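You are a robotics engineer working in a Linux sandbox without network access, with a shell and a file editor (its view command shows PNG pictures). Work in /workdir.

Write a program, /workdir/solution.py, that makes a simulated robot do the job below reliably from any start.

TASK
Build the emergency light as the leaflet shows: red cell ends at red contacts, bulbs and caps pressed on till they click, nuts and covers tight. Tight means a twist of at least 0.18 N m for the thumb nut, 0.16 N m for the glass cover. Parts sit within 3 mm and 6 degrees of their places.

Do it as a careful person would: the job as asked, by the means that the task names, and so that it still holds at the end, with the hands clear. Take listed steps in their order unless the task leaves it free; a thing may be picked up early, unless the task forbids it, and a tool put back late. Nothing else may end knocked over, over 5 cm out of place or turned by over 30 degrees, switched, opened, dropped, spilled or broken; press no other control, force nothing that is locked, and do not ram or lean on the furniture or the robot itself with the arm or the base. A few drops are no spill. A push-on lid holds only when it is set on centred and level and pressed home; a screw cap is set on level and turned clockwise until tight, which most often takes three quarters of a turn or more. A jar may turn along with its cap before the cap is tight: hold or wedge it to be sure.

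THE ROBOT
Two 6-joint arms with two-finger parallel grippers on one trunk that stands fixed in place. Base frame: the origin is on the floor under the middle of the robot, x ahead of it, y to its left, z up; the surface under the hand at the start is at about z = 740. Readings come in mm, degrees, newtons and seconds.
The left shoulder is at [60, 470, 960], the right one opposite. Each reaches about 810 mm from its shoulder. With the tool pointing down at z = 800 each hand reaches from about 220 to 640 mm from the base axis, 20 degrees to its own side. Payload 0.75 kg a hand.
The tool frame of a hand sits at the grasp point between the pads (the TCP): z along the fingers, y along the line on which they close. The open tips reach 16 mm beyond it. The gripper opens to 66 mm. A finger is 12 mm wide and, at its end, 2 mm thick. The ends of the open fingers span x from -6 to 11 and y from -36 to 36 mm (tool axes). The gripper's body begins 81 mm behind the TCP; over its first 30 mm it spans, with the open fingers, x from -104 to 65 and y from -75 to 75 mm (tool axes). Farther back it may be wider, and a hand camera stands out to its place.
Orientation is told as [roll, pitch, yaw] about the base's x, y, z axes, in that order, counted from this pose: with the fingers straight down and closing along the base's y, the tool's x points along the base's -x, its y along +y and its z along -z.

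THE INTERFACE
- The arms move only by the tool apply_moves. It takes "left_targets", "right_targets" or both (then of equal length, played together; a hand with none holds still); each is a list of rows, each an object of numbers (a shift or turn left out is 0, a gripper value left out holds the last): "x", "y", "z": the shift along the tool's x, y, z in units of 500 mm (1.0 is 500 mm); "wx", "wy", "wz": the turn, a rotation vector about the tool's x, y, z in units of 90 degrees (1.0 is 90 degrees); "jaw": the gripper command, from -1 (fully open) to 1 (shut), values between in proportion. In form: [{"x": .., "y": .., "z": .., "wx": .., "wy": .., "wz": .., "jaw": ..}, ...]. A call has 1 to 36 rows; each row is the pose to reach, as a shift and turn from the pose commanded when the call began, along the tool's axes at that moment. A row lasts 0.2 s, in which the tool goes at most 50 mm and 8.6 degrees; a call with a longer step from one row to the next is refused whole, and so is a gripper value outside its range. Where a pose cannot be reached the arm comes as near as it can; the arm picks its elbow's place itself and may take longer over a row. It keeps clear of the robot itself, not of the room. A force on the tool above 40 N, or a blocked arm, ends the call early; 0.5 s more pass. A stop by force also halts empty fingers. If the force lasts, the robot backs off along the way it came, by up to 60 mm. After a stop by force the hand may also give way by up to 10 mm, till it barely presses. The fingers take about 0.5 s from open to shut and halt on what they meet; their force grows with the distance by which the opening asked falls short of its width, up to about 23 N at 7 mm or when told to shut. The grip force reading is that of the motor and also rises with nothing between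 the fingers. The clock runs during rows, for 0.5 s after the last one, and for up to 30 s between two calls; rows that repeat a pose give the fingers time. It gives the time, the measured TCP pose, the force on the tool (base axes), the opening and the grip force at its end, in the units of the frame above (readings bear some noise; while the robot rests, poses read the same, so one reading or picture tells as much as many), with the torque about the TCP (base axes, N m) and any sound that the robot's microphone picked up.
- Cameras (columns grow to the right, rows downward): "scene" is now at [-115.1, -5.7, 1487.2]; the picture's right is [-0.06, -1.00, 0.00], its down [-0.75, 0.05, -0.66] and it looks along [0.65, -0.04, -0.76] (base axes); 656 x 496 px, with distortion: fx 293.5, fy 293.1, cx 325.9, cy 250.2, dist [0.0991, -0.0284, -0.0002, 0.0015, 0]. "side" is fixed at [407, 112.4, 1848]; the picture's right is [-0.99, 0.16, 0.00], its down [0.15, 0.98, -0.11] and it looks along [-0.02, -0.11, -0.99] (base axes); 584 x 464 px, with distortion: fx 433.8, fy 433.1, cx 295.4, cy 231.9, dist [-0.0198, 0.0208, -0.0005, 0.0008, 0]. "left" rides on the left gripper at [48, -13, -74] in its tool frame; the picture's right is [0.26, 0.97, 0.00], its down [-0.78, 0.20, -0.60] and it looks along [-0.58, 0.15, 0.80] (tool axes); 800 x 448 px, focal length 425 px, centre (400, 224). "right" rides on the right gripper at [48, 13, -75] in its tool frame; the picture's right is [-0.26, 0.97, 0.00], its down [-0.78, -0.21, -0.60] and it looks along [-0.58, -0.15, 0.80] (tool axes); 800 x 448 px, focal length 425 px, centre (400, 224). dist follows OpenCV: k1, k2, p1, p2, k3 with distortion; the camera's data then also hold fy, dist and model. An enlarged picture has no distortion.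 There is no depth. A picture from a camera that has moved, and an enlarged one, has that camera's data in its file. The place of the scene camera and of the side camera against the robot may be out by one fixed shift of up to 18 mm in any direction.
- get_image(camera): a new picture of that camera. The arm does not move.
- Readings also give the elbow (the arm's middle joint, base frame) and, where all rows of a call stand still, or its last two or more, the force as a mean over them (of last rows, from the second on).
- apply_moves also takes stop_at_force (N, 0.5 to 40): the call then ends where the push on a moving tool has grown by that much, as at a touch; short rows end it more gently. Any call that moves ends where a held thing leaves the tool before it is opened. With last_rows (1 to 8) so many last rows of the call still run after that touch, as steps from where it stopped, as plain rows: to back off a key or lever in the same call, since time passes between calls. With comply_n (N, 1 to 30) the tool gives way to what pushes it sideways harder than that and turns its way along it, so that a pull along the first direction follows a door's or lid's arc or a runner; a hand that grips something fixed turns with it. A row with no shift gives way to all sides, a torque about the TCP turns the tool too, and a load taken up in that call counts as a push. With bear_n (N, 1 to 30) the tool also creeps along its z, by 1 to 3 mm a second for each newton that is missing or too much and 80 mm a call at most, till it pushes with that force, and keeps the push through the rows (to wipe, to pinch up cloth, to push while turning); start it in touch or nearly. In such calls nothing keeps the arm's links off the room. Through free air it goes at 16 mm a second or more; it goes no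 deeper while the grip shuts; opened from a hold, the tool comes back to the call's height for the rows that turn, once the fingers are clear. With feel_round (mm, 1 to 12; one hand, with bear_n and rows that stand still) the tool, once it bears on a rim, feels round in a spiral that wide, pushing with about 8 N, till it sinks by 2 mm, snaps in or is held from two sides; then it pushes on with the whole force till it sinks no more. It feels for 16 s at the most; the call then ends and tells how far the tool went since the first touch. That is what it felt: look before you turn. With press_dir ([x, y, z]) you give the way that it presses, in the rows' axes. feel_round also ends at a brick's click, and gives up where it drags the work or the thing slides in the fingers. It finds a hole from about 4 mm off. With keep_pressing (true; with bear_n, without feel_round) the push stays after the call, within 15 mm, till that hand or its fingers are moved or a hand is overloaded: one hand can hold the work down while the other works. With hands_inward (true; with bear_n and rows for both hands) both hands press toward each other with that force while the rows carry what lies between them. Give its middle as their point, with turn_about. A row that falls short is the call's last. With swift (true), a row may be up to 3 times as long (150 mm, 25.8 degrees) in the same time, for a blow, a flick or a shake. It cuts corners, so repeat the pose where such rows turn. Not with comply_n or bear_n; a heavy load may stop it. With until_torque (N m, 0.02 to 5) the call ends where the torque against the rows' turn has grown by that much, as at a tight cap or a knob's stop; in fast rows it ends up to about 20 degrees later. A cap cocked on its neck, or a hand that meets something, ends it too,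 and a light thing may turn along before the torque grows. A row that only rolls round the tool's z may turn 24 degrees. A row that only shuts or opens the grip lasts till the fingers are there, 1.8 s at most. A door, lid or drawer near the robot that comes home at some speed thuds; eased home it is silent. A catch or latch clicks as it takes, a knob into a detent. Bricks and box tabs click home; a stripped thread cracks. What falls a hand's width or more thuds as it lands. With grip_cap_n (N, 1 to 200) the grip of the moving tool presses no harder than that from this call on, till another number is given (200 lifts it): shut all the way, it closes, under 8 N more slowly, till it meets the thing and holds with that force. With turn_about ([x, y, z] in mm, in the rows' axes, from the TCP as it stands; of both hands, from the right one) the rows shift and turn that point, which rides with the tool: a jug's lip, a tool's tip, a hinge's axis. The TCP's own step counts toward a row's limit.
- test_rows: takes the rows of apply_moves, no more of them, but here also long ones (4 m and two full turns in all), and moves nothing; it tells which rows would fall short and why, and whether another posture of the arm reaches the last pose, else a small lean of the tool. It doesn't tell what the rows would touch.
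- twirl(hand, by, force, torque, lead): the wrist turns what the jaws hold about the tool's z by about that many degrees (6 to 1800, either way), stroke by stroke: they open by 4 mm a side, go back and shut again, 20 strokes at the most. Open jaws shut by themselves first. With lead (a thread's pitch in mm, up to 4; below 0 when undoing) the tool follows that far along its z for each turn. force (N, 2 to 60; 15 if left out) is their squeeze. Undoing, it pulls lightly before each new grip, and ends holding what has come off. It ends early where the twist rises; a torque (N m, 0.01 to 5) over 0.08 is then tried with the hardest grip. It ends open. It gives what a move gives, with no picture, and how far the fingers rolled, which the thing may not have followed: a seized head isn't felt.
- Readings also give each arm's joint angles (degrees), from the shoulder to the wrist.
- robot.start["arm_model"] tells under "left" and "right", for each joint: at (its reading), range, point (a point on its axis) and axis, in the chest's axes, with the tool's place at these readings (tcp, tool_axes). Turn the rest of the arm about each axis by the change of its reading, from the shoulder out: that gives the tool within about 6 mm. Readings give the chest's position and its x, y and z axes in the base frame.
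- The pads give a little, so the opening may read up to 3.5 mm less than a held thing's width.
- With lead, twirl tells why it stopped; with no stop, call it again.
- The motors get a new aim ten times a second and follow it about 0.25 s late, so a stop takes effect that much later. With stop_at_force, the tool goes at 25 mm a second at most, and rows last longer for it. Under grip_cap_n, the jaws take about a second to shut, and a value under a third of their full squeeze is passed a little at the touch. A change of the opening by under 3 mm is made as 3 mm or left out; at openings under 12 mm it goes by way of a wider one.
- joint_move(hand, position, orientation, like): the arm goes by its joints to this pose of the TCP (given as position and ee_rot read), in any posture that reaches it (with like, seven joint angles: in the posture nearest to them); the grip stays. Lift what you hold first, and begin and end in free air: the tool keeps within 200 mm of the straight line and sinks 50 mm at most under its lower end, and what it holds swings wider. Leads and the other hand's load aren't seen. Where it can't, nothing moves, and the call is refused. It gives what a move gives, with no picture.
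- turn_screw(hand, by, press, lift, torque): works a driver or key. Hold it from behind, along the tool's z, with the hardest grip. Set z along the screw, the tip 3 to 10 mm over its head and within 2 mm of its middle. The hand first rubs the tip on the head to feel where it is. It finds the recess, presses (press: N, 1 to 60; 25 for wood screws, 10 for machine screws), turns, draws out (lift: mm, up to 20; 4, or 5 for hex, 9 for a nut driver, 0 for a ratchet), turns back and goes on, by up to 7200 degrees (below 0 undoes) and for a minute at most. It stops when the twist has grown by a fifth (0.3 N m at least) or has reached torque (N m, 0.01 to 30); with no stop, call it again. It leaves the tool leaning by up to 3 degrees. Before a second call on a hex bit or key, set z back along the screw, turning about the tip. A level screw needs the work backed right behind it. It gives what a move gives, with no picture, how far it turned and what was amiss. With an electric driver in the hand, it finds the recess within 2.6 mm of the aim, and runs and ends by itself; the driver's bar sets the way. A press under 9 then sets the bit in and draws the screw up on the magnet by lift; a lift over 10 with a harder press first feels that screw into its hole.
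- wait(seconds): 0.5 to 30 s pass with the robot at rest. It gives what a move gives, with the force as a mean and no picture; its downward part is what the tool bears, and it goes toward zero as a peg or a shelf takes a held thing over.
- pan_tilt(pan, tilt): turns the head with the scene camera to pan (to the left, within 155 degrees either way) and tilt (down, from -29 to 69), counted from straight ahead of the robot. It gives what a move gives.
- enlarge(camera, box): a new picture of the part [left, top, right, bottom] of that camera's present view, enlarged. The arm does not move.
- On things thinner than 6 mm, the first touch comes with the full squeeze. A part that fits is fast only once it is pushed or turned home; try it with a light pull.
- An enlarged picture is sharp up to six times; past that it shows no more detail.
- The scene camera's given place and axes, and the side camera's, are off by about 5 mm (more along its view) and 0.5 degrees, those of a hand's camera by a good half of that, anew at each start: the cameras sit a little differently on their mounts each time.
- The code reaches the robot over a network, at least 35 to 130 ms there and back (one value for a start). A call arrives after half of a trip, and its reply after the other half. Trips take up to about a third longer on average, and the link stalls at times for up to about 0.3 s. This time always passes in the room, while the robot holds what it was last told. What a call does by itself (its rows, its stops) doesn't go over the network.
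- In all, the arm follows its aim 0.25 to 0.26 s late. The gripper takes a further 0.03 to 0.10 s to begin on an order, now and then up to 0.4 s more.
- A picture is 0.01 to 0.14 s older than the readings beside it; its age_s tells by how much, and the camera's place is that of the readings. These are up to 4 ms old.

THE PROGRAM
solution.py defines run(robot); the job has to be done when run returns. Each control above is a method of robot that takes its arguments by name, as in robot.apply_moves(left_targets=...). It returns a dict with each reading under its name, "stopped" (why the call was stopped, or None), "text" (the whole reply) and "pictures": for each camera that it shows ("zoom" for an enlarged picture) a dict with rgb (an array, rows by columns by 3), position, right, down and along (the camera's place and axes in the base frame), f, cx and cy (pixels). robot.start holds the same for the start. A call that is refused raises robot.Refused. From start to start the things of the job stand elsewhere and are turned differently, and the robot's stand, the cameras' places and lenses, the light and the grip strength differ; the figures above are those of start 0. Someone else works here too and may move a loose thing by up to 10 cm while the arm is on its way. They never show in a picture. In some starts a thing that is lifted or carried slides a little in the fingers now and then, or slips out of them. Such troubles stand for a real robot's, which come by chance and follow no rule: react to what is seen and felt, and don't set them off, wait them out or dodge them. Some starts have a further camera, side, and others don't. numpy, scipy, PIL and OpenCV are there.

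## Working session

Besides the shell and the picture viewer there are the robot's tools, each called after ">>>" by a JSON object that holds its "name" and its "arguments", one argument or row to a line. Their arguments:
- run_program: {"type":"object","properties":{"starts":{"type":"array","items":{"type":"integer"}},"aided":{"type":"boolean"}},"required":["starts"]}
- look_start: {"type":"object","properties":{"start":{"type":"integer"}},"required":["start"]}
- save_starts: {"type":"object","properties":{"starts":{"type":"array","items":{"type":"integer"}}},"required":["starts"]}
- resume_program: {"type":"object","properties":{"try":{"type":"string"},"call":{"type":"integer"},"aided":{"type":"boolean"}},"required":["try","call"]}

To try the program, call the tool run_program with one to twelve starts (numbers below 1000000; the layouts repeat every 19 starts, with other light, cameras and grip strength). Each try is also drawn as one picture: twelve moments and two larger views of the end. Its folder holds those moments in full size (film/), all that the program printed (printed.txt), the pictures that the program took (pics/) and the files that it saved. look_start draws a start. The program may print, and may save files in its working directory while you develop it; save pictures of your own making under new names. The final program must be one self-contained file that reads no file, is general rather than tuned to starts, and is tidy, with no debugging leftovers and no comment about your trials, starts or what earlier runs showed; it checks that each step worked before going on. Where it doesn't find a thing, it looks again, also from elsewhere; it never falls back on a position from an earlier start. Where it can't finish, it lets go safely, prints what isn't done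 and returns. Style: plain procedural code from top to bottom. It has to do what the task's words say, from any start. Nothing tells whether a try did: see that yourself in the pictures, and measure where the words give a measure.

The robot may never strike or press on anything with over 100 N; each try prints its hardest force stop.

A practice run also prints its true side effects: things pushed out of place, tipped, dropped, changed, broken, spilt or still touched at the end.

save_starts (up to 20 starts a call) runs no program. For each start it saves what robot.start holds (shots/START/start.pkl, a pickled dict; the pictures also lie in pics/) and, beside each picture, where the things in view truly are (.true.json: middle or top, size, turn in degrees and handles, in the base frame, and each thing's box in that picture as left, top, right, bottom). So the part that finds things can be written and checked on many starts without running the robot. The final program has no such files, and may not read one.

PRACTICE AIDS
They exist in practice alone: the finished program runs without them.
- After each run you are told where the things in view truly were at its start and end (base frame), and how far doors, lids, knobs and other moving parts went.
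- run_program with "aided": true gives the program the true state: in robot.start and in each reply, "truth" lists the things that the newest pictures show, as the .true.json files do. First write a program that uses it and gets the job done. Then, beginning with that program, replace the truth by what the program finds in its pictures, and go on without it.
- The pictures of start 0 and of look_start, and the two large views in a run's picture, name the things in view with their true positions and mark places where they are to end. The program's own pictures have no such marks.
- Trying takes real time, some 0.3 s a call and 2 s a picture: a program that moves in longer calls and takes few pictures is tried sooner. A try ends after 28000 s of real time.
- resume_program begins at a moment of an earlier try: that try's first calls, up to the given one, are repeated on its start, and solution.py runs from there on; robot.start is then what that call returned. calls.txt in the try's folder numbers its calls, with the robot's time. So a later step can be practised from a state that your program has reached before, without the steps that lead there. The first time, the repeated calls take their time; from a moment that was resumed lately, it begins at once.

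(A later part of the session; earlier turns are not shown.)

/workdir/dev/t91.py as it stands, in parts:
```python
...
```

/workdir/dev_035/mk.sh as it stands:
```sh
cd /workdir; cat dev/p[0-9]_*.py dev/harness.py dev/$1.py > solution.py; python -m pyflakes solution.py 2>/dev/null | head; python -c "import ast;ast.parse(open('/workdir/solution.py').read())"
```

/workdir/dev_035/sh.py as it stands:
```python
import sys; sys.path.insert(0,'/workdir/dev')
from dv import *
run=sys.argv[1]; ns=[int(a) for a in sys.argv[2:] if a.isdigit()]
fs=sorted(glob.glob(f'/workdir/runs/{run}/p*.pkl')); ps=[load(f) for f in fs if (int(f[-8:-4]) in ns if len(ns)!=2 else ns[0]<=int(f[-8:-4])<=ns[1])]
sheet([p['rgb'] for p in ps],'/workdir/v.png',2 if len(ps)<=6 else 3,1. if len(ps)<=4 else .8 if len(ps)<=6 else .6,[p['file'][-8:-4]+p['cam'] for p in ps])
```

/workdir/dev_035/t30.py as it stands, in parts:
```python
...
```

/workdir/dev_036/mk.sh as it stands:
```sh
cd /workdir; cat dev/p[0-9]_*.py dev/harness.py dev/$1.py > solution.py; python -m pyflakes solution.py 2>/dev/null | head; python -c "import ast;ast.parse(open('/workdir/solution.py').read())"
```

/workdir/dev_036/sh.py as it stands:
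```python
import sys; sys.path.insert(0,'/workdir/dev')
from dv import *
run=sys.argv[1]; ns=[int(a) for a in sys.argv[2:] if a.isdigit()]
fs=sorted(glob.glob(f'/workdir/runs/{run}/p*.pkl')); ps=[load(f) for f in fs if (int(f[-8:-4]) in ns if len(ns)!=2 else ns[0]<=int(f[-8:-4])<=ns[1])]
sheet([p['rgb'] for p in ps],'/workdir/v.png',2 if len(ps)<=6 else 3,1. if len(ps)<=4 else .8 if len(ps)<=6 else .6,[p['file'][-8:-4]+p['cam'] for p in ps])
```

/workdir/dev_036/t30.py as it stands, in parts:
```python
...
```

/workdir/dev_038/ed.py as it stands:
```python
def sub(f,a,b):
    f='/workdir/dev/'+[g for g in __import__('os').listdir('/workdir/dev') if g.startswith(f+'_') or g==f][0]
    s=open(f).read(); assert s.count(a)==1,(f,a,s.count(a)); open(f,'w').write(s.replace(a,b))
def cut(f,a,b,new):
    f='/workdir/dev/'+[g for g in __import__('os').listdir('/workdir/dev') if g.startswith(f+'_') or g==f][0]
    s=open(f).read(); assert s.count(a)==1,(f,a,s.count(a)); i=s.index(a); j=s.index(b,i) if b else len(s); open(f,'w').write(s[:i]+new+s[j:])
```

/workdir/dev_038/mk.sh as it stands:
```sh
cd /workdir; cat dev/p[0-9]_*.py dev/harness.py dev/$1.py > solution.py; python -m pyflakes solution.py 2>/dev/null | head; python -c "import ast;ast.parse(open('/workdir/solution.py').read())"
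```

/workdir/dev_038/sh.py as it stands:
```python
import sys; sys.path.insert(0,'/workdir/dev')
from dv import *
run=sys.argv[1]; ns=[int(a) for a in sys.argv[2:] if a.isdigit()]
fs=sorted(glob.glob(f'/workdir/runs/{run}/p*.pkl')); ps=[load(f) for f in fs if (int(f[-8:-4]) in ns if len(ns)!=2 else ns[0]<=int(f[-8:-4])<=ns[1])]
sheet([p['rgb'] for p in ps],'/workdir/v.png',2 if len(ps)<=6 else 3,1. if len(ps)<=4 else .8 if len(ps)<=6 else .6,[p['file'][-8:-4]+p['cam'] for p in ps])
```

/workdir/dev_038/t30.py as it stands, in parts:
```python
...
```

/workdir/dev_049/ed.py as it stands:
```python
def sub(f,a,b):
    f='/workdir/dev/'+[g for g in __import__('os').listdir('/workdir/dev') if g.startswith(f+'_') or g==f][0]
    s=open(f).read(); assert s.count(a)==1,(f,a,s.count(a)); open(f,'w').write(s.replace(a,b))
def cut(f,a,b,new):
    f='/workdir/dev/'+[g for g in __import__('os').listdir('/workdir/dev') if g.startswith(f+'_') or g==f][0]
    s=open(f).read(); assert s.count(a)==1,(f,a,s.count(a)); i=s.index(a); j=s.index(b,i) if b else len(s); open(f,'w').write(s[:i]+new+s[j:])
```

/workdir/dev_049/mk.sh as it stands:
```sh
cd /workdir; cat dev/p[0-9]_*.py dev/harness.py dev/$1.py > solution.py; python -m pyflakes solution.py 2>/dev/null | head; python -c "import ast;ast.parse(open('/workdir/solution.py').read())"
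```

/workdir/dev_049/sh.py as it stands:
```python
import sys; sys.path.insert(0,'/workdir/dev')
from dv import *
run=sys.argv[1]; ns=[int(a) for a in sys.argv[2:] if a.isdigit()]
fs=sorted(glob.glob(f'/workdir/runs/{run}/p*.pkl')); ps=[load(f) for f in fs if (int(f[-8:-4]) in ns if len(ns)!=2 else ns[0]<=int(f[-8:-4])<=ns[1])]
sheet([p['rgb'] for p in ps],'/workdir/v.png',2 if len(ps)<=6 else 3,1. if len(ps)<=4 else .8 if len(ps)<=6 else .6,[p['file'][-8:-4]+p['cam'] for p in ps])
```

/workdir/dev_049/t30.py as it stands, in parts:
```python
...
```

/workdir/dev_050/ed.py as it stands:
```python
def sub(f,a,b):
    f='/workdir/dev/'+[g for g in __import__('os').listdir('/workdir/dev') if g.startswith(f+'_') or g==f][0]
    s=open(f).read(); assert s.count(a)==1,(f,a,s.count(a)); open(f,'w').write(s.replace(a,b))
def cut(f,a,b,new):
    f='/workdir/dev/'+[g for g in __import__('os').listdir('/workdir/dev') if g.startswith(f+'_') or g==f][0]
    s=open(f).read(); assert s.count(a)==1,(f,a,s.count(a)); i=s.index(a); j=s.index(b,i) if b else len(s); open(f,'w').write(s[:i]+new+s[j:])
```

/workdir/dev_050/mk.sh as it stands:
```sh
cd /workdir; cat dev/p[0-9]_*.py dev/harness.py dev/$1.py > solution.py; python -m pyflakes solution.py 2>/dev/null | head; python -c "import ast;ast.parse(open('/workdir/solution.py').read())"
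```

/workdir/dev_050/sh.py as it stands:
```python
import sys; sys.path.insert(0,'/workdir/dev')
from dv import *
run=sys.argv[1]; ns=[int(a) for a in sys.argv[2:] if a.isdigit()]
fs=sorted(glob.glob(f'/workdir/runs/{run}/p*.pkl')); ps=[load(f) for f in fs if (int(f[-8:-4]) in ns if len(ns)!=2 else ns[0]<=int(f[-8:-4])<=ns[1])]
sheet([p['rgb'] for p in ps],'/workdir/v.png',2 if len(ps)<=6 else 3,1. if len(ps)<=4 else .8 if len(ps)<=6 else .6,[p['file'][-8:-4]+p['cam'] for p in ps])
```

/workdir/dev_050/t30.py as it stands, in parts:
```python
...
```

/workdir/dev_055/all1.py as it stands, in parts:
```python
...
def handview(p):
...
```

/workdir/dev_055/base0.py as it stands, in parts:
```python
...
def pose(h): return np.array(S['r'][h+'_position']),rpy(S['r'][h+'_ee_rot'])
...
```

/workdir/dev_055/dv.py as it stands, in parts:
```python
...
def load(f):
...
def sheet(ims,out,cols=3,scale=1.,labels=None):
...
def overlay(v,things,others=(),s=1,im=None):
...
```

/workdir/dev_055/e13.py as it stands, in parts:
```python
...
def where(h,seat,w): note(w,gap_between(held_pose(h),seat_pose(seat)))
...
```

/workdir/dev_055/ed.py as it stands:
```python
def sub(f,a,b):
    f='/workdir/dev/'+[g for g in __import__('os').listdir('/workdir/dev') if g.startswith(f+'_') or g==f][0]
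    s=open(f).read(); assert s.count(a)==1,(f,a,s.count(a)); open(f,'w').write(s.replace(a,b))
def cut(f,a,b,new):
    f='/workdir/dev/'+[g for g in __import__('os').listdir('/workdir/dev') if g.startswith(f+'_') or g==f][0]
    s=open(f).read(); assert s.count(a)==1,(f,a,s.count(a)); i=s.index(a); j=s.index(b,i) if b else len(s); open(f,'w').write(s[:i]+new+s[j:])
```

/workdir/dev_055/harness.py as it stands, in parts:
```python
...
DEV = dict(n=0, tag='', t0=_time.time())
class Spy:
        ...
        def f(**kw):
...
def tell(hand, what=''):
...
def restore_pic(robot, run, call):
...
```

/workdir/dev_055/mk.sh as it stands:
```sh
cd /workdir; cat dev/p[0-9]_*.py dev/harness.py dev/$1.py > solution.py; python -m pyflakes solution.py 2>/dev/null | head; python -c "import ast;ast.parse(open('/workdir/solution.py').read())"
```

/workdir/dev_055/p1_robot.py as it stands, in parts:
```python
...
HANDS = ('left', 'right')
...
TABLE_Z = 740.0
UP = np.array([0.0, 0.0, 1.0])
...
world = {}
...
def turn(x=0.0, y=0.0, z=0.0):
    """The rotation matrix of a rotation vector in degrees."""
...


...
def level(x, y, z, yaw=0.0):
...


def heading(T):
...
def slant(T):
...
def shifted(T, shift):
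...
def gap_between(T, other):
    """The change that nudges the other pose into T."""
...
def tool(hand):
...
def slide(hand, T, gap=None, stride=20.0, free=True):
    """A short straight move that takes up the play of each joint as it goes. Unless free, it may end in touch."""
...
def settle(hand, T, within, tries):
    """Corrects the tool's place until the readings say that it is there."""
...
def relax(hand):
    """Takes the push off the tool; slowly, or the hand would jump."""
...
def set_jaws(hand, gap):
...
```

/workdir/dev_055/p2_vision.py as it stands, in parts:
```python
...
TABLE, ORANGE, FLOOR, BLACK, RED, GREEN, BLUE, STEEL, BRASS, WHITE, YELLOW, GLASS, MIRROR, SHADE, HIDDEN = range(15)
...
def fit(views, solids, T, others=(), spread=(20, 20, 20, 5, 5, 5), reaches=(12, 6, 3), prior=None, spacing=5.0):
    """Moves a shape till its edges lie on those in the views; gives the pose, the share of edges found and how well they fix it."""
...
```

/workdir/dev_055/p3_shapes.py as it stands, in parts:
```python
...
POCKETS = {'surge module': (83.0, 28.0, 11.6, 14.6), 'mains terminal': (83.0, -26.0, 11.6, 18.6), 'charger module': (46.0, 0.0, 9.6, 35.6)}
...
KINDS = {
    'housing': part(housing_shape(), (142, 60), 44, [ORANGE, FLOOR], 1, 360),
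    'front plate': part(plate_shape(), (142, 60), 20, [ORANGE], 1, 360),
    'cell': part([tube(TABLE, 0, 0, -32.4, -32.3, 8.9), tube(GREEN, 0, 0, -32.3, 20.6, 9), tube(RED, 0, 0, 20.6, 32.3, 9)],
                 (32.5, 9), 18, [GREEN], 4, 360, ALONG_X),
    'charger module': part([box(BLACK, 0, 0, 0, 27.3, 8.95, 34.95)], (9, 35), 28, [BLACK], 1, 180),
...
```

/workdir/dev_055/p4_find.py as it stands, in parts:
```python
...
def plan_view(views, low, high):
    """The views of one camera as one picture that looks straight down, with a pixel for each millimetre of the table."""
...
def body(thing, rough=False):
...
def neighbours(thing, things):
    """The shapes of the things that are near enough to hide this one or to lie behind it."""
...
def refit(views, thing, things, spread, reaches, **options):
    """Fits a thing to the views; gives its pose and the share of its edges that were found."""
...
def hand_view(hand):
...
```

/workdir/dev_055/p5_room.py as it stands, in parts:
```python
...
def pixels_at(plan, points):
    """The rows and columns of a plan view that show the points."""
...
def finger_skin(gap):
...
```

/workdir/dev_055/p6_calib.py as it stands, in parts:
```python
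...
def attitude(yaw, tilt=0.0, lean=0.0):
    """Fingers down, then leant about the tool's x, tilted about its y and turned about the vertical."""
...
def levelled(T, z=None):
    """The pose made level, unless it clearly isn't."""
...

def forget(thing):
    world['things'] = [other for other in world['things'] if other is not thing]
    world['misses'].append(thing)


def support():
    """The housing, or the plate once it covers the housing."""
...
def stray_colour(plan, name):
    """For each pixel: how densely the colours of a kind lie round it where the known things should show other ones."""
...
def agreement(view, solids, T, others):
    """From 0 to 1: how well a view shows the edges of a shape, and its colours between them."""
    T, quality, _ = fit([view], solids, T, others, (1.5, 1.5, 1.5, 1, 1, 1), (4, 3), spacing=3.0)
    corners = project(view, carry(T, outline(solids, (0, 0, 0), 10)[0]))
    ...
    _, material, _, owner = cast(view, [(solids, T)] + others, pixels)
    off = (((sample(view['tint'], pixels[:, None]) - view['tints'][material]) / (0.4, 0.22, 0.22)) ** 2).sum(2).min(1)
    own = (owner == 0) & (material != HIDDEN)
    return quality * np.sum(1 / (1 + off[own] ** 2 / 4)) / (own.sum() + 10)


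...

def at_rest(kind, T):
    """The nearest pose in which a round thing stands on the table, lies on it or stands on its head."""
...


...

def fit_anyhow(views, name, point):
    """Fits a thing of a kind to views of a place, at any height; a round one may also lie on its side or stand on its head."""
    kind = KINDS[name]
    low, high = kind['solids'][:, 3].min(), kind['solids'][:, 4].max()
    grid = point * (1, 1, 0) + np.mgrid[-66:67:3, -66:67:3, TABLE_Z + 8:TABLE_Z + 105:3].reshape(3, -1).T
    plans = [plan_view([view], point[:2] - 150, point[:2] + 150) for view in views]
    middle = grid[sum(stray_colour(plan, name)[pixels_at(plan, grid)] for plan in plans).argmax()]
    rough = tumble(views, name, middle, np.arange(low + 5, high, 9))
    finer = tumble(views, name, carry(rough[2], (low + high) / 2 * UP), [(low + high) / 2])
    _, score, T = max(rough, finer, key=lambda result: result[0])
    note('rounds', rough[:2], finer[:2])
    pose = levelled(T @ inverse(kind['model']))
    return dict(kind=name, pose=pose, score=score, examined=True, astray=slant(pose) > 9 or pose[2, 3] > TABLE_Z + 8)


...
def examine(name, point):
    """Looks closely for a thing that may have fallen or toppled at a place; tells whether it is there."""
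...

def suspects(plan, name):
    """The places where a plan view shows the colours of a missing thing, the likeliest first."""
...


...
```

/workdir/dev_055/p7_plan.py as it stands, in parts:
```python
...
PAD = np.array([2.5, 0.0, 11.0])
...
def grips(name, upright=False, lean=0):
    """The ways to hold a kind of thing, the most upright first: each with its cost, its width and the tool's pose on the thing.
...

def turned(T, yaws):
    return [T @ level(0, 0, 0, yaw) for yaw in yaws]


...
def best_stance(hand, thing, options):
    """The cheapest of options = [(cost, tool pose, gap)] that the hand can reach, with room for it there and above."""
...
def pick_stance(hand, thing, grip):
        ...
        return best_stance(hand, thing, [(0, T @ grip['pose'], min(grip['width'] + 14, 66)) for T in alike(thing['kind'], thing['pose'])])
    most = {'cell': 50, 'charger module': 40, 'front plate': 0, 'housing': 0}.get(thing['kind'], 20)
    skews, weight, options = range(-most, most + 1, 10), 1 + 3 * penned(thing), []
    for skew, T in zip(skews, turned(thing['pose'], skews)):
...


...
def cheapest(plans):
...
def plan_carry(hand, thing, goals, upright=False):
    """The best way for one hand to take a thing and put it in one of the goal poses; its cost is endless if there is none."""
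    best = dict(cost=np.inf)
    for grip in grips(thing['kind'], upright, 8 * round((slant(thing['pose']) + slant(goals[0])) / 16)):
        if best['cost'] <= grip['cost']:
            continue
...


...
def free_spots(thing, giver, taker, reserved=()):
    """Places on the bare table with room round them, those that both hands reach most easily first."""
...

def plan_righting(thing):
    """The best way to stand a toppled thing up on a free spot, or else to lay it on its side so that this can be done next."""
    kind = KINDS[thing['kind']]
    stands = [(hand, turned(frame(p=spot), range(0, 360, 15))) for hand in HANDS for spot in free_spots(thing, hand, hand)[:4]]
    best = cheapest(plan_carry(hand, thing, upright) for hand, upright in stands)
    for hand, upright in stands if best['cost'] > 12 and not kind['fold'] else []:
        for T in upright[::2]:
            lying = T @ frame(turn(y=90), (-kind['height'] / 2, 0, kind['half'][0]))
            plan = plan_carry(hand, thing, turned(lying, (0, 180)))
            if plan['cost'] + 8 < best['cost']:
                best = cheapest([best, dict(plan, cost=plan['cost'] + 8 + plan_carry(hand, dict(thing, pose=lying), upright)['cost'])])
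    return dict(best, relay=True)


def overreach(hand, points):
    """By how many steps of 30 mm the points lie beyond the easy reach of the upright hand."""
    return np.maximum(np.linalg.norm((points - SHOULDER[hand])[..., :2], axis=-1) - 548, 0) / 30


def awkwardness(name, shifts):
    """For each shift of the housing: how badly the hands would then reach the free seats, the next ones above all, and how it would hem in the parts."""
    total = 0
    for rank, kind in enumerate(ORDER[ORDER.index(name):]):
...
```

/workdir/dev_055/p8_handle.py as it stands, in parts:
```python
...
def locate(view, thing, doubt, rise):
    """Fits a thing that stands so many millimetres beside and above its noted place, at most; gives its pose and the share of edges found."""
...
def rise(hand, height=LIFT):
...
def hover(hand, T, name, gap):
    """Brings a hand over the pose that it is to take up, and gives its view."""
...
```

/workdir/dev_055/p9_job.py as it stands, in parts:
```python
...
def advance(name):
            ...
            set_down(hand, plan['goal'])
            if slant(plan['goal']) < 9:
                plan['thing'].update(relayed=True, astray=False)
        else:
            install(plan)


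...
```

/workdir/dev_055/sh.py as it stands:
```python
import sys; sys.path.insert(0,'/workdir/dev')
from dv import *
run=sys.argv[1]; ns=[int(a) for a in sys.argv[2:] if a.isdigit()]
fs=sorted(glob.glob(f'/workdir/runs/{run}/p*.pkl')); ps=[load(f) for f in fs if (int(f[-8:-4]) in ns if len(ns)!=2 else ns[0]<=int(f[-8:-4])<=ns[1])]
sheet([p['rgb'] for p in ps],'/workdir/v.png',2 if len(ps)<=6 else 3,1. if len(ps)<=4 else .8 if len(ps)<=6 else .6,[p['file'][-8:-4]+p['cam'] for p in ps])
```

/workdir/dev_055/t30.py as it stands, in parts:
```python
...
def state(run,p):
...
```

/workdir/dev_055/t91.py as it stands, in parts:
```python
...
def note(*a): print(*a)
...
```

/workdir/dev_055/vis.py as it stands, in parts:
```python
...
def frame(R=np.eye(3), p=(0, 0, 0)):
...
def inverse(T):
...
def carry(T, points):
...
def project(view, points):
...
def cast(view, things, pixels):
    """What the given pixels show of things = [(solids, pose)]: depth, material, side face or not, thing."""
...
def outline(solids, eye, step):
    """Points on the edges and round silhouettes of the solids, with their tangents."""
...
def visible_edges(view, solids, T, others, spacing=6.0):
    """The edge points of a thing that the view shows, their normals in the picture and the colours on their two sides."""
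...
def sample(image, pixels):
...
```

```bash
cd /workdir; export OMP_NUM_THREADS=1; cat > dev/e26.py <<'E'
exec(open('/workdir/dev/ed.py').read())
sub('p6',"""    off = (((sample(view['tint'], pixels[:, None]) - view['tints'][material]) / (0.4, 0.22, 0.22)) ** 2).sum(2).min(1)
""","""    off = (((sample(view['tint'], pixels[:, None]) - view['tints'][material]) / (0.4, 0.22, 0.22)) ** 2).sum(2).min(1)
    off = np.where(np.isin(material, (BRASS, MIRROR)), off / 3, off)
""")
cut('p6','def at_rest(','def fit_anyhow',
'''def about_middle(kind, R):
    """A turn of a thing about its own middle."""
    return frame(R, kind['height'] / 2 * (UP - R[:, 2]))


def top_of_module(views, thing):
    """Puts the noted pose of a module right: its top is the face that bears marks, or else the one that it lies on."""
    kind, faces = KINDS[thing['kind']], []
    grid = np.mgrid[-0.7:0.7:12j, -0.7:0.7:24j, 1:2].reshape(3, -1).T
    for R in (turn(y=roll) for roll in range(0, 360, 90)):
        points = carry(thing['pose'], grid @ R.T * (*kind['half'], kind['height'] / 2) + kind['height'] / 2 * UP)
        normal, marks = thing['pose'][:3, :3] @ R[:, 2], []
        for view in views:
            pixels, eye = project(view, points), view['T'][:3, 3] - points.mean(0)
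            _, material, _, owner = cast(view, [body(thing)] + neighbours(thing, world['things']), pixels)
            shown = (owner == 0) & (material != HIDDEN)
            if shown.mean() > 0.6 and normal @ eye > 0.25 * np.linalg.norm(eye):
                marks.append(np.linalg.norm(sample(view['tint'], pixels[shown, None])[:, 0].std(0)))
        faces.append((min(marks, default=0.12 - 0.03 * normal[2]), R))
    note('marks', [face[0] for face in faces])
    thing['pose'] = thing['pose'] @ about_middle(kind, max(faces, key=lambda face: face[0])[1])
    thing['pose'] = refit(views, thing, world['things'], (3, 3, 3, 1, 1, 3), (7, 4, 3), spacing=3.0)[0]


def at_rest(kind, T):
    """The nearest pose in which a thing stands on the table, lies on it or stands on its head."""
    halves, axis = (*kind['half'], kind['height'] / 2), np.abs(T[2, :3]).argmax()
    lean = np.cross(T[:3, axis] * np.sign(T[2, axis]), UP)
    R = turn(*lean / (np.linalg.norm(lean) + 1e-9) * np.degrees(np.arcsin(np.linalg.norm(lean)))) @ T[:3, :3]
    return frame(R, np.r_[carry(T, halves[2] * UP)[:2], TABLE_Z + halves[axis]] - halves[2] * R[:, 2])


def postures(name):
    """The attitudes from which a thing is fitted: only the plate is sure to lie the right way up."""
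    if name == 'front plate':
        return [turn(z=yaw) for yaw in range(0, 360, 15)]
    if name in POCKETS:
        return [turn(z=yaw) @ R for R in (turn(), turn(y=45), turn(y=90), turn(y=135), turn(x=90)) for yaw in range(0, 180, 20)]
    return [turn(z=yaw) @ turn(y=polar) for polar in range(0, 181, 30)
            for yaw in np.linspace(0, 360, int(12 * np.sin(np.radians(polar))) + 1, endpoint=False)]


def tumble(views, name, middle, heights):
    """Fits a thing to the views from many attitudes, each with a point of its axis at the middle; gives evidence, score and pose of the best fit."""
    kind, others = KINDS[name], neighbours(dict(kind=name, pose=frame(p=middle)), world['things'])
    solids, spread, centre, found = kind['solids'], (9, 9, 9, 20, 20, 20), kind['height'] / 2 * UP, []
    fits = [fit(views, solids, frame(R, middle - R[:, 2] * z), others, spread, (20, 14, 9, 5), spacing=7.0) for R in postures(name) for z in heights]
    for T, _, _ in sorted(fits, key=lambda result: -result[1])[:12]:
        T = fit(views, solids, T, others, spread, (7, 4, 3), spacing=3.0)[0]
        poses = [(1, without_spin(kind, T))]
        rest = at_rest(kind, poses[0][1])
        if kind['fold'] < 360 and abs(carry(T, centre)[2] - carry(rest, centre)[2]) < 7:
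            poses.append((1.15, without_spin(kind, fit(views, solids, rest, others, (9, 9, 2, 0.4, 0.4, 20), (7, 4, 3), spacing=3.0)[0])))
        for likelihood, T in poses:
            scores = [agreement(view, solids, T, others) for view in views]
            found.append((likelihood * np.sqrt([len(visible_edges(view, solids, T, others)[0]) for view in views]) @ scores, np.mean(scores), T))
    return max(found, key=lambda result: result[0])


''')
sub('p6','def at_rest(','''def without_spin(kind, T):
    """The pose of a round shape, turned about its own axis till its y lies level."""
    return frame(turn(z=np.degrees(np.arctan2(T[1, 2], T[0, 2]))) @ turn(y=slant(T)), T[:3, 3]) if kind['solids'][:, 0].all() else T


def at_rest(''')
sub('p6',"""    pose = levelled(T @ inverse(kind['model']))
    return dict(kind=name, pose=pose, score=score, examined=True, astray=slant(pose) > 9 or pose[2, 3] > TABLE_Z + 8)
""","""    thing = dict(kind=name, pose=T @ inverse(kind['model']), score=score, examined=True)
    if name in POCKETS:
        top_of_module(views, thing)
    return dict(thing, pose=levelled(thing['pose']), astray=slant(thing['pose']) > 9 or thing['pose'][2, 3] > TABLE_Z + 8)
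""")
sub('p6','at any height; a round one may also lie on its side or stand on its head.','at any height; it may also lie on its side or stand on its head.')
E
python dev/e26.py; python dev/t91.py 055_start85 499 506 'thumb nut' 284,55,770;python dev/t91.py 055_start82 258 264 'charger module' 541,215,770
```

```text
rounds (np.float64(18.22318921281673), np.float64(0.5466031897056347)) (np.float64(18.17179764046813), np.float64(0.5449351482879492))
0.5466031897056347 [[  0.     1.    -0.01 290.06]
 [  0.    -0.01  -1.    70.5 ]
 [ -1.     0.    -0.   752.51]
 [  0.     0.     0.     1.  ]] 21.04008436203003
[np.float64(0.6), np.float64(0.53), np.float64(0.54), np.float64(0.52)] [0.88, 0.83, 0.94, 0.8]
rounds (np.float64(12.613223431785794), np.float64(0.5017640130841412)) (np.float64(12.869338466377235), np.float64(0.5026494908778378))
marks [np.float32(0.10157416), np.float64(0.14314053698862278), np.float64(0.13908966653352423), np.float32(0.08021253)]
0.5026494908778378 [[ -0.07  -1.     0.06 490.95]
 [ -0.77   0.09   0.63 206.54]
 [ -0.64  -0.01  -0.77 785.85]
 [  0.     0.     0.     1.  ]] 14.83898138999939
[np.float64(0.32), np.float64(0.21), np.float64(0.32), np.float64(0.19)] [0.38, 0.35, 0.57, 0.28]
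```

View /workdir/v.png

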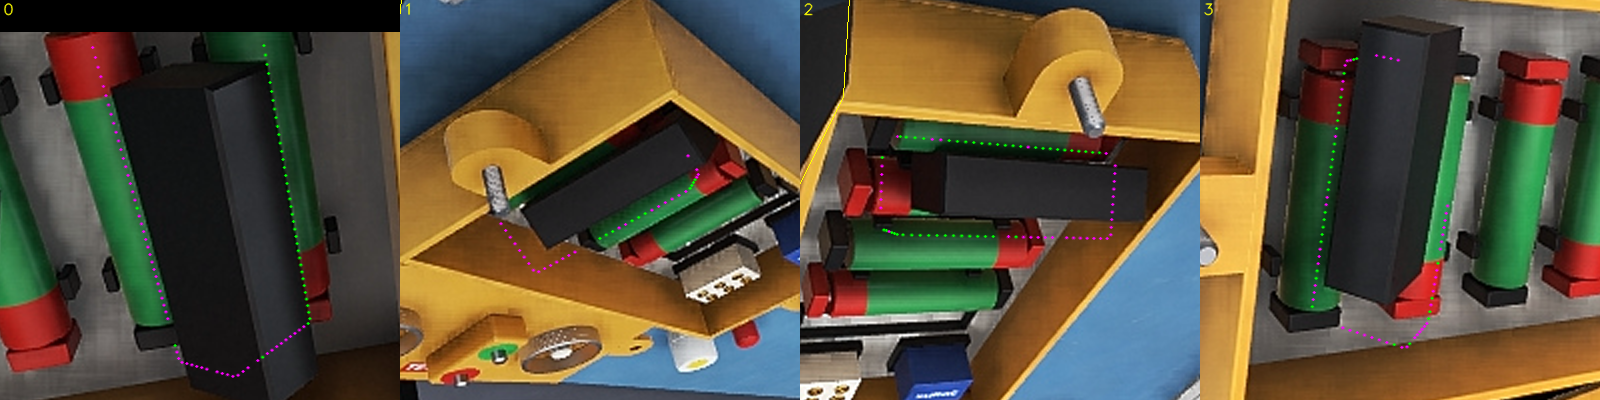

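```bash
cd /workdir; export OMP_NUM_THREADS=1; cat > dev/t92.py <<'E'
exec(open("/workdir/dev/t30.py").read().rsplit("\nif __name__",1)[0])
run,a,b,name='055_start82',258,264,'charger module'; point=np.array([541,215,770.])
ps=[p for p in (load(f) for f in sorted(glob.glob(f'/workdir/runs/{run}/p*.pkl')) if a<=int(f[-8:-4])<=b) if p['cam']!='scene']
state(run,ps[0]); world['things']=ps[-1]['things']; vs=[dict(handview(p),plain=.6) for p in ps]
grid = point * (1, 1, 0) + np.mgrid[-66:67:3, -66:67:3, TABLE_Z + 8:TABLE_Z + 105:3].reshape(3, -1).T
plans = [plan_view([view], point[:2] - 150, point[:2] + 150) for view in vs]
print(grid[sum(stray_colour(plan, name)[pixels_at(plan, grid)] for plan in plans).argmax()], support()['pose'][:3,3],heading(support()['pose']))
S=KINDS[name]['solids']; oth=neighbours(dict(kind=name,pose=frame(p=point)),world['things']); C=[]
for x in (500,508):
  for z in (775,782):
    for roll in range(0,180,30):
        R=turn(z=88)@turn(y=roll); T=fit(vs,S,frame(R,np.array([x,215,z])-13.65*R[:,2]),oth,(9,9,9,20,20,20),(20,14,9,5),spacing=7.)[0]
        T,q,_=fit(vs,S,T,oth,(9,9,9,20,20,20),(7,4,3),spacing=3.)
        sc=[agreement(v,S,T,oth) for v in vs]; ev=np.sqrt([len(visible_edges(v,S,T,oth)[0]) for v in vs])@sc
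        C.append((ev,T)); print(x,z,roll,carry(T,(0,0,13.65)).round(1),round(slant(T)),round(q,2),round(ev,1),np.round(sc,2))
T=max(C,key=lambda c:c[0])[1]; ims=[]
for v in vs:
    im=overlay(v,[(S,T)],oth,s=2); c=(project(v,carry(T,(0,0,10)))*2).astype(int)
    im=cv2.copyMakeBorder(im,200,200,200,200,0); ims.append(im[c[1]:c[1]+400,c[0]:c[0]+400])
sheet(ims,'/workdir/v.png',4)
E
python dev/t92.py
```

```text
[487. 206. 766.] [483.72 142.21 740.02] -94.98559997522999
500 775 0 [503.2 214.4 769.5] 8 0.38 7.2 [0.35 0.3  0.29 0.28]
500 775 30 [503.  213.7 773.8] 51 0.95 21.7 [0.9  0.76 0.76 0.81]
500 775 60 [503.  213.7 773.8] 51 0.95 21.7 [0.9  0.76 0.76 0.81]
500 775 90 [502.7 214.3 772.2] 79 0.53 11.7 [0.7  0.53 0.27 0.38]
500 775 120 [502.8 213.6 770.4] 116 0.6 11.4 [0.68 0.3  0.23 0.44]
500 775 150 [503.  213.8 768.6] 138 0.73 14.4 [0.73 0.52 0.49 0.58]
500 782 0 [504.  215.7 781.7] 25 0.54 10.6 [0.64 0.32 0.17 0.31]
500 782 30 [503.  213.8 773.8] 51 0.96 21.7 [0.9  0.76 0.76 0.81]
500 782 60 [503.  213.7 773.8] 51 0.95 21.7 [0.9  0.76 0.76 0.81]
500 782 90 [501.3 214.4 779.6] 97 0.5 9.8 [0.39 0.3  0.36 0.36]
500 782 120 [502.7 214.2 777.6] 111 0.61 12.1 [0.68 0.23 0.27 0.52]
500 782 150 [502.6 215.8 781.8] 153 0.55 14.1 [0.67 0.35 0.33 0.4 ]
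508 775 0 [512.2 213.5 768. ] 14 0.44 8.8 [0.27 0.48 0.57 0.4 ]
508 775 30 [503.  213.7 773.8] 51 0.95 21.7 [0.9  0.76 0.76 0.81]
508 775 60 [503.  213.7 773.8] 51 0.95 21.7 [0.9  0.76 0.76 0.81]
508 775 90 [509.5 213.7 768.7] 90 0.42 7.8 [0.28 0.34 0.4  0.41]
508 775 120 [508.6 213.4 768.5] 109 0.52 10.1 [0.55 0.44 0.24 0.47]
508 775 150 [510.3 213.  768.4] 139 0.61 11.8 [0.61 0.43 0.48 0.46]
508 782 0 [510.7 214.7 777.2] 9 0.24 4.8 [0.24 0.2  0.19 0.14]
508 782 30 [505.9 214.3 780.9] 42 0.52 11.3 [0.61 0.36 0.18 0.34]
508 782 60 [510.7 213.  773.8] 51 0.65 14.1 [0.54 0.54 0.51 0.58]
508 782 90 [506.8 214.9 782.2] 93 0.5 11.0 [0.48 0.37 0.27 0.37]
508 782 120 [510.1 213.6 778.3] 111 0.54 9.9 [0.56 0.29 0.21 0.38]
508 782 150 [504.5 216.  784.5] 156 0.61 12.7 [0.57 0.36 0.23 0.47]
```

```bash
cd /workdir; export OMP_NUM_THREADS=1; cat > dev/e27.py <<'E'
exec(open('/workdir/dev/ed.py').read())
sub('p6','''def tumble(views, name, middle, heights):
    """Fits a thing to the views from many attitudes, each with a point of its axis at the middle; gives evidence, score and pose of the best fit."""
    kind, others = KINDS[name], neighbours(dict(kind=name, pose=frame(p=middle)), world['things'])
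    solids, spread, centre, found = kind['solids'], (9, 9, 9, 20, 20, 20), kind['height'] / 2 * UP, []
    fits = [fit(views, solids, frame(R, middle - R[:, 2] * z), others, spread, (20, 14, 9, 5), spacing=7.0) for R in postures(name) for z in heights]
''','''def tumble(views, name, place):
    """Fits a thing to the views from many attitudes, each with a point of its axis at a place; gives evidence, score and pose of the best fit."""
    kind, others = KINDS[name], neighbours(dict(kind=name, pose=frame(p=place)), world['things'])
    solids, spread, centre, found = kind['solids'], (9, 9, 9, 20, 20, 20), centre_of(kind), []
    axis = np.array([0, 2 * kind['half'][1], 0]) if name in POCKETS else np.ptp(solids[:, 3:5]) * UP
    points = [centre + share * axis for share in np.linspace(-0.35, 0.35, 5 if axis.max() > 35 else 3)]
    fits = [fit(views, solids, frame(R, place - R @ point), others, spread, (20, 14, 9, 5), spacing=7.0) for R in postures(name) for point in points]
''')
cut('p6',"    low, high = kind['solids'][:, 3].min()","    grid = point","")
cut('p6',"    middle = grid[sum(","    _, score, T = max(","""    rough = tumble(views, name, grid[sum(stray_colour(plan, name)[pixels_at(plan, grid)] for plan in plans).argmax()])
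    finer = tumble(views, name, carry(rough[2], centre_of(kind)))
""")
sub('p6','''def about_middle(kind, R):
    """A turn of a thing about its own middle."""
    return frame(R, kind['height'] / 2 * (UP - R[:, 2]))
''','''def centre_of(kind):
    """The middle of a shape, in its own frame."""
    return (kind['solids'][:, 3].min() + kind['solids'][:, 4].max()) / 2 * UP
''')
sub('p6',"kind['height'] / 2) + kind['height'] / 2 * UP)","kind['height'] / 2) + centre_of(kind))")
sub('p6',"about_middle(kind, max(faces, key=lambda face: face[0])[1])","frame(max(faces, key=lambda face: face[0])[1], centre_of(kind)) @ frame(p=-centre_of(kind))")
E
python dev/e27.py; python dev/t91.py 055_start82 258 264 'charger module' 541,215,770
```

```text
rounds (np.float64(21.67146694334894), np.float64(0.8066016340506367)) (np.float64(21.673926048734238), np.float64(0.8067194382652824))
marks [np.float32(0.046800442), np.float64(0.14321879707880636), np.float64(0.13899457155194844), np.float32(0.052313752)]
0.8067194382652824 [[ -0.07  -1.     0.06 502.49]
 [ -0.77   0.09   0.63 205.49]
 [ -0.63  -0.01  -0.77 785.78]
 [  0.     0.     0.     1.  ]] 31.280159950256348
[np.float64(0.37), np.float64(0.27), np.float64(0.37), np.float64(0.27)] [0.41, 0.43, 0.56, 0.36]
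```

```bash
cd /workdir; export OMP_NUM_THREADS=1; python - <<'E'
exec(open('/workdir/dev/ed.py').read())
sub('p6',"for roll in range(0, 360, 90)):","for roll in range(0, 360, 90 if kind['height'] < 2 * kind['half'][0] + 5 else 180)):")
E
python dev/t91.py 055_start82 258 264 'charger module' 541,215,770; grep -l "examined \(surge\|mains\|charger\)" runs/*/notes.txt
```

```text
rounds (np.float64(21.67146694334894), np.float64(0.8066016340506367)) (np.float64(21.673926048734238), np.float64(0.8067194382652824))
marks [np.float32(0.046800442), np.float64(0.13899457155194844)]
0.8067194382652824 [[ -0.07  -1.    -0.07 503.94]
 [ -0.63   0.09  -0.77 224.28]
 [  0.77  -0.01  -0.63 782.4 ]
 [  0.     0.     0.     1.  ]] 32.501540422439575
[np.float64(0.9), np.float64(0.76), np.float64(0.76), np.float64(0.83)] [0.98, 0.92, 0.86, 0.91]
runs/048_start53/notes.txt
runs/055_start82/notes.txt
```

```bash
cd /workdir; cat > dev/r1.py <<'E'
def tr():
    note('TRUTH', [(np.array(t['centre']), t['tilt'], t['foot_top_z']) for t in DEV['truth'] if 'charger' in t['name']])
def run(robot):
    restore_pic(robot, '055_start82', 264)
    pose = frame(Rot.from_matrix([[-0.07,-1,-0.07],[-0.63,0.09,-0.77],[0.77,-0.01,-0.63]]).as_matrix(), (503.9, 224.3, 782.4))
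    thing = dict(kind='charger module', pose=pose, astray=True, examined=True, score=.8); world['things'].append(thing)
    mid = carry(pose, (0, 0, 13.65)); yaw = np.degrees(np.arctan2(pose[1, 1], pose[0, 1]))
    opts = [(abs(t) / 20 + dz / 2 + 3, frame(attitude(yaw + y, t), mid + dz * UP - attitude(yaw + y, t) @ PAD), 44) for y in (0, 180) for t in (0, 8, -8) for dz in range(-5, 9)]
    cost, T, gap = best_stance('left', thing, opts)
    note('fish', cost, T[:3, 3], carry(T, finger_skin(gap))[:, 2].min())
    hand = 'left'
    view = hover(hand, T, 'charger module', 60); tr()
    pose2, q = locate(view, thing, 18, 4); note('hover', q, gap_between(pose2, pose))
    T = shifted(T, (pose2 - pose)[:3, 3])
    above = shifted(T, 24 * UP); slide(hand, above, gap); settle(hand, above, 2.0, 2)
    slide(hand, shifted(T, 4 * UP)); settle(hand, shifted(T, 4 * UP), 1.5, 2)
    slide(hand, shifted(T, -5 * UP), stride=5, free=False); tell(hand, 'down'); note(gap_between(tool(hand), T))
    relax(hand); note(gap_between(tool(hand), T)); hand_view(hand); tr()
    set_jaws(hand, 0); tell(hand, 'shut'); note(gap_between(tool(hand), T)); hand_view(hand); tr()
    rise(hand); tell(hand, 'up'); hand_view(hand); tr()
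E
sh dev/mk.sh r1
```

```text
(no output)
```

>>> {"name": "resume_program", "arguments": {
  "try": "055_start82",
  "call": 264,
  "aided": true
}}

```text
start 82: the program crashed; ended at 416 s after 11 calls; force stops 0; side effects: none; picture: runs/057_start82/film.png
truly, at the start (base frame, mm): emergency light housing middle [516.0, 120.0, 770.0], turned -89.0 degrees; battery cell middle [560.0, 437.0, 754.0], turned -9.0 degrees; battery cell middle [741.0, 378.0, 749.0], turned -79.0 degrees; battery cell middle [547.0, 354.0, 754.0], turned -9.0 degrees; battery cell middle [631.0, 295.0, 749.0], turned 100.0 degrees; charger module middle [423.0, 375.0, 754.0], turned 21.0 degrees; mains terminal middle [301.0, 533.0, 749.0], turned -155.0 degrees; surge module middle [552.0, 573.0, 752.0], turned -119.0 degrees; front plate middle [334.0, 134.0, 765.0], turned -86.0 degrees; spot reflector middle [545.0, -233.0, 757.0], turned 93.0 degrees; spot reflector middle [438.0, -292.0, 757.0], turned 148.0 degrees; thumb nut middle [479.0, 325.0, 752.0], turned -108.0 degrees; spot bulb middle [350.0, -53.0, 753.0], turned 176.0 degrees; glass cover middle [599.0, -128.0, 760.0], turned -175.0 degrees; thumb nut middle [365.0, 387.0, 752.0], turned -111.0 degrees; spot bulb middle [466.0, -135.0, 753.0], turned 14.0 degrees
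truly, at the end (base frame, mm): emergency light housing middle [482.0, 143.0, 770.0], turned -95.0 degrees; battery cell middle [490.0, 229.0, 761.0], turned -5.0 degrees; battery cell middle [481.0, 131.0, 761.0], turned 176.0 degrees; battery cell middle [484.0, 163.0, 761.0], turned -5.0 degrees; battery cell middle [487.0, 196.0, 761.0], turned 175.0 degrees; charger module middle [499.0, 237.0, 777.0], turned 86.0 degrees; mains terminal middle [449.0, 63.0, 761.0], turned -95.0 degrees; surge module middle [502.0, 59.0, 764.0], turned -95.0 degrees; front plate middle [334.0, 134.0, 765.0], turned -86.0 degrees; spot reflector middle [545.0, -233.0, 757.0], turned 93.0 degrees; spot reflector middle [438.0, -292.0, 757.0], turned 148.0 degrees; thumb nut middle [479.0, 325.0, 752.0], turned -108.0 degrees; spot bulb middle [350.0, -53.0, 753.0], turned 176.0 degrees; glass cover middle [599.0, -128.0, 760.0], turned -175.0 degrees; thumb nut middle [365.0, 387.0, 752.0], turned -111.0 degrees; spot bulb middle [466.0, -135.0, 753.0], turned 14.0 degrees
Traceback (most recent call last):
  File "solution.py", line 2290, in run
    rise(hand); tell(hand, 'up'); hand_view(hand); tr()
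    ~~~~^^^^^^
  File "solution.py", line 1768, in rise
    slide(hand, within_reach(hand, shifted(tool(hand), height * UP)))
    ~~~~~^^^^^^^^^^^^^^^^^^^^^^^^^^^^^^^^^^^^^^^^^^^^^^^^^^^^^^^^^^^^
  File "solution.py", line 259, in slide
    follow(hand, path + path[-1:], now, gap)
    ~~~~~~^^^^^^^^^^^^^^^^^^^^^^^^^^^^^^^^^^
  File "solution.py", line 235, in follow
    if play(hand, path[i:i + 36], gap)['stopped']:
       ~~~~^^^^^^^^^^^^^^^^^^^^^^^^^^^
  File "solution.py", line 203, in play
    return send(hand, rows, path[-1], gap, **options)
  File "solution.py", line 195, in send
    raise Trouble(f'something has slipped out of the {hand} hand')
<run_path>.Trouble: something has slipped out of the left hand
```

```bash
cd /workdir; cat runs/057_start82/notes.txt; python dev/sh.py 057_start82 0 999
```

```text
264 t401 CHECKPOINT charger
264 t401 fish 5.37 [505.5 213.5 785.8] 769.75
266 t406 TRUTH (([501.0 215.0 774.0] 129 (758.00 791.00)))
266 t406 hover 0.96 [-0.1 0.3 -0.1 -0.0 -0.1 -0.1]
270 t411 down F [1.1 -1.4 7.5] M [13.0 20.0 -7.0] gap 44.60 None | 
270 t411 [0.1 -2.6 -1.1 -0.3 -0.5 -0.2]
271 t413 [-0.8 -2.4 -1.2 0.0 -0.3 -0.2]
272 t413 TRUTH (([501.0 215.0 774.0] 129 (758.00 791.00)))
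273 t414 shut F [4.3 -2.5 -0.2] M [7.0 -6.0 -3.0] gap 31.00 None | 
273 t414 [2.0 -2.3 1.1 -0.5 -0.8 0.0]
274 t414 TRUTH (([504.0 213.0 777.0] 130 (760.00 793.00)))
```

View /workdir/v.png

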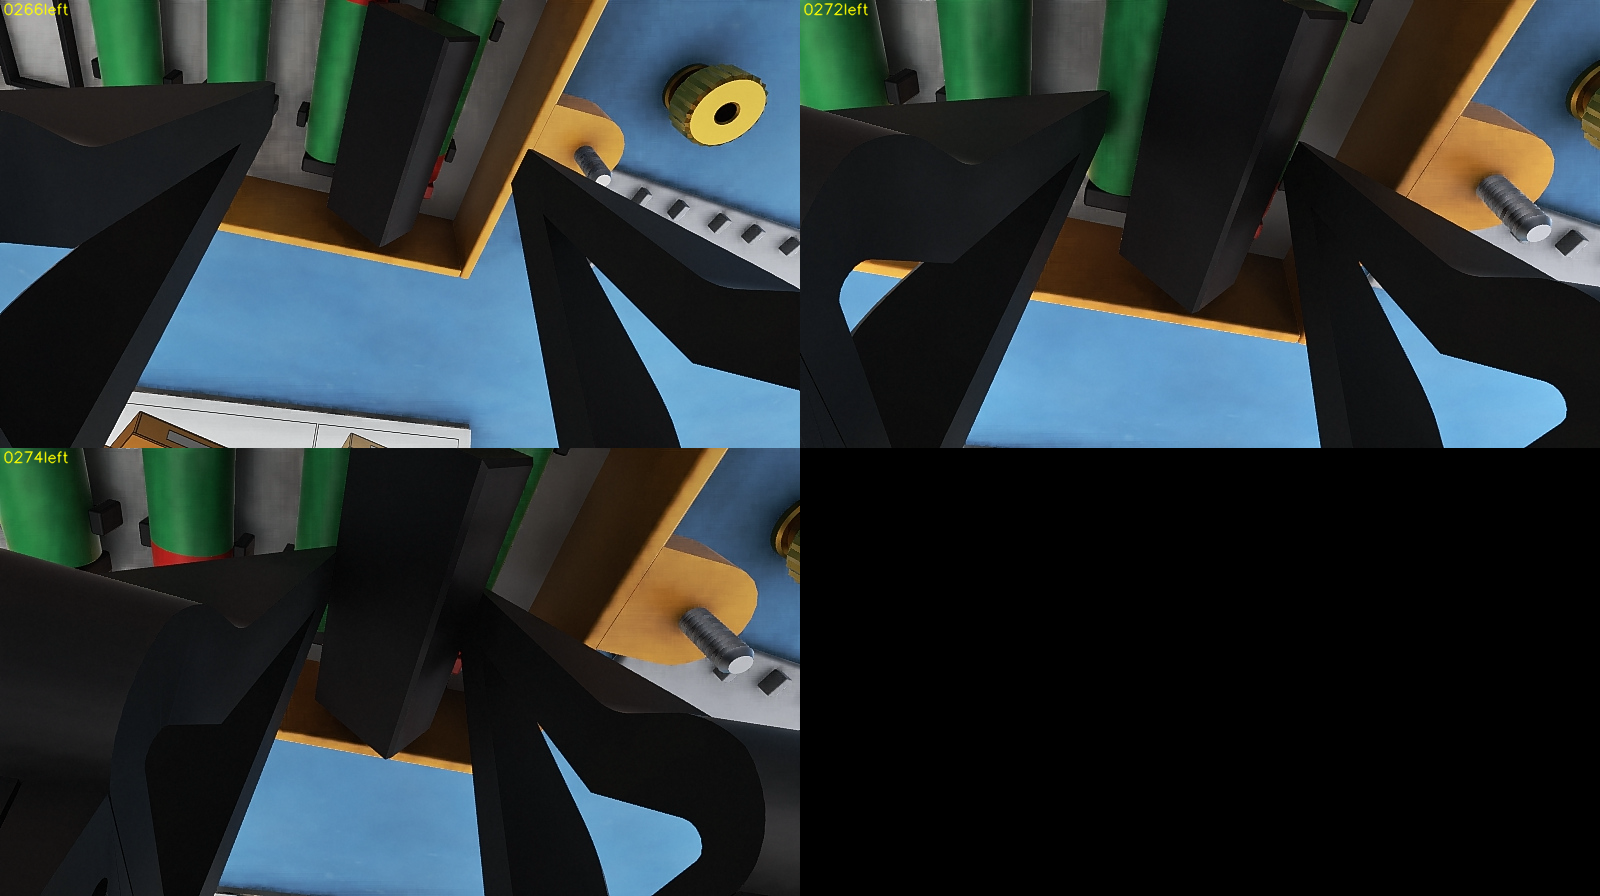

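```bash
cd /workdir; export OMP_NUM_THREADS=1; cat > dev/e28.py <<'E'
exec(open('/workdir/dev/ed.py').read())
sub('p7','''def turned(T, yaws):''','''def grips_across(thing):
    """The ways to hold a toppled module with the fingers closing level; one that is wedged askew gets pinched by its edges."""
    kind, pose = KINDS[thing['kind']], thing['pose']
    spans, middle = pose[:3, :3] * (*kind['half'], kind['height'] / 2), carry(pose, centre_of(kind))
    for x, y, _ in pose[:3, :3].T[np.abs(pose[2, :3]) < 0.72]:
        for tilt, yaw, rise in product(sorted(range(-56, 57, 8), key=abs), (90, 270), (0, 1.5, 3, 4.5, 6)):
            R = attitude(np.degrees(np.arctan2(y, x)) + yaw, tilt)
            width = 2 * np.abs(R[:, 1] @ spans).sum()
            if width < 50:
                yield dict(cost=abs(tilt) / 30 + rise / 2, width=width, pose=inverse(pose) @ frame(R, middle + rise * UP - R @ PAD))


def turned(T, yaws):''')
sub('p7','''    best = dict(cost=np.inf)
    for grip in grips(thing['kind'], upright, 8 * round((slant(thing['pose']) + slant(goals[0])) / 16)):
''','''    best, lean = dict(cost=np.inf), 8 * round((slant(thing['pose']) + slant(goals[0])) / 16)
    for grip in grips_across(thing) if thing['kind'] in POCKETS and slant(thing['pose']) > 9 else grips(thing['kind'], upright, lean):
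''')
sub('p7',""".get(thing['kind'], 20)
""",""".get(thing['kind'], 20) * int(slant(thing['pose']) < 30)
""")
cut('p7','def plan_righting','def overreach','''def plan_righting(thing):
    """The best way to stand a toppled thing up on a free spot, or else to tip it by a quarter turn so that this can be done next.

    A wedged module is only pulled out, and left to fall on one of its faces.
    """
    kind = KINDS[thing['kind']]
    stands = [(hand, turned(frame(p=spot), range(0, 360, 15))) for hand in HANDS for spot in free_spots(thing, hand, hand)[:4]]
    if thing['kind'] in POCKETS and np.abs(thing['pose'][2, :3]).max() < 0.96:
        corners = carry(frame(thing['pose'][:3, :3]), outline(kind['solids'], (0, 0, 0), 2)[0])
        askew = frame(thing['pose'][:3, :3], -np.r_[corners.mean(0)[:2], corners[:, 2].min()])
        return dict(cheapest(plan_carry(hand, thing, [T @ askew for T in upright]) for hand, upright in stands), relay=True)
    best = cheapest(plan_carry(hand, thing, upright) for hand, upright in stands)
    for hand, upright in stands if best['cost'] > 12 and kind['fold'] < 360 else []:
        for T in upright[::2]:
            tipped = T @ frame(turn(x=90) if kind['fold'] else turn(y=90), kind['half'][1] * UP) @ frame(p=-kind['height'] / 2 * UP)
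            plan = plan_carry(hand, thing, turned(tipped, (0, 180)))
            if plan['cost'] + 8 < best['cost']:
                best = cheapest([best, dict(plan, cost=plan['cost'] + 8 + plan_carry(hand, dict(thing, pose=tipped), upright)['cost'])])
    return dict(best, relay=True)


''')
sub('p9',"""            if slant(plan['goal']) < 9:
                plan['thing'].update(relayed=True, astray=False)
""","""            plan['thing'].update(relayed=True, astray=False)
            if slant(plan['goal']) > 9:
                look_closer(plan['thing'])
""")
sub('p9',"""            forget(thing)
            examine(name, thing['pose'][:3, 3] + 20 * UP)
""","""            look_closer(thing)
""")
sub('p6','''def suspects(''','''def look_closer(thing):
    forget(thing)
    examine(thing['kind'], carry(thing['pose'], KINDS[thing['kind']]['height'] / 2 * UP) + 10 * UP)


def suspects(''')
E
python dev/e28.py; cat dev/t89.py; grep -n "def varied" -B8 dev/p6*.py | head -12
```

```text
exec(open("/workdir/dev/t73.py").read().rsplit("\nif __name__",1)[0])
setup('050_start81',538,544); rng=np.random.default_rng(1)
base=[t for t in world['things'] if t['kind']!='green cap']
for name,polars in (('green cap',(90,157,180)),('red cap',(90,180)),('thumb nut',(90,180)),('bulb',(90,180)),('glass cover',(90,180))):
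  for polar in polars:
    out=[]
    while len(out)<int(sys.argv[1]):
        k=KINDS[name]; R=turn(z=rng.uniform(0,360))@turn(y=polar); p=np.array((rng.uniform(250,540),rng.uniform(-450,450),740+(k['half'][0] if polar==90 else k['height']/2)))
        th=dict(kind=name,pose=frame(R,p-R[:,2]*k['height']/2),astray=True,examined=True)
        world['things']=base
        if clearance(np.array([p+(0,0,5)]))<0 or min(distance_to(*body(o),p[None]) for o in base)<k['half'][0]+8: continue
        world['things']=base+[th]; t=time.time(); pl=plan_righting(th)
        out.append('%.0f%s(%.0fs)'%(pl['cost'],'L' if pl['cost']<np.inf and slant(pl['goal'])>9 else '',time.time()-t))
    print(name,polar,' '.join(out),flush=True)
11-
12-
13-def look_pose(hand, point, R, distance):
14-    """The pose in which the hand's camera has the point just above the middle of its picture."""
15-    mount = camera_mount(hand)
16-    return frame(R, point - R @ (mount[:3, :3] @ (0, -0.12 * distance, distance) + mount[:3, 3]))
17-
18-
19:def varied_looks(hand, points, count):
```

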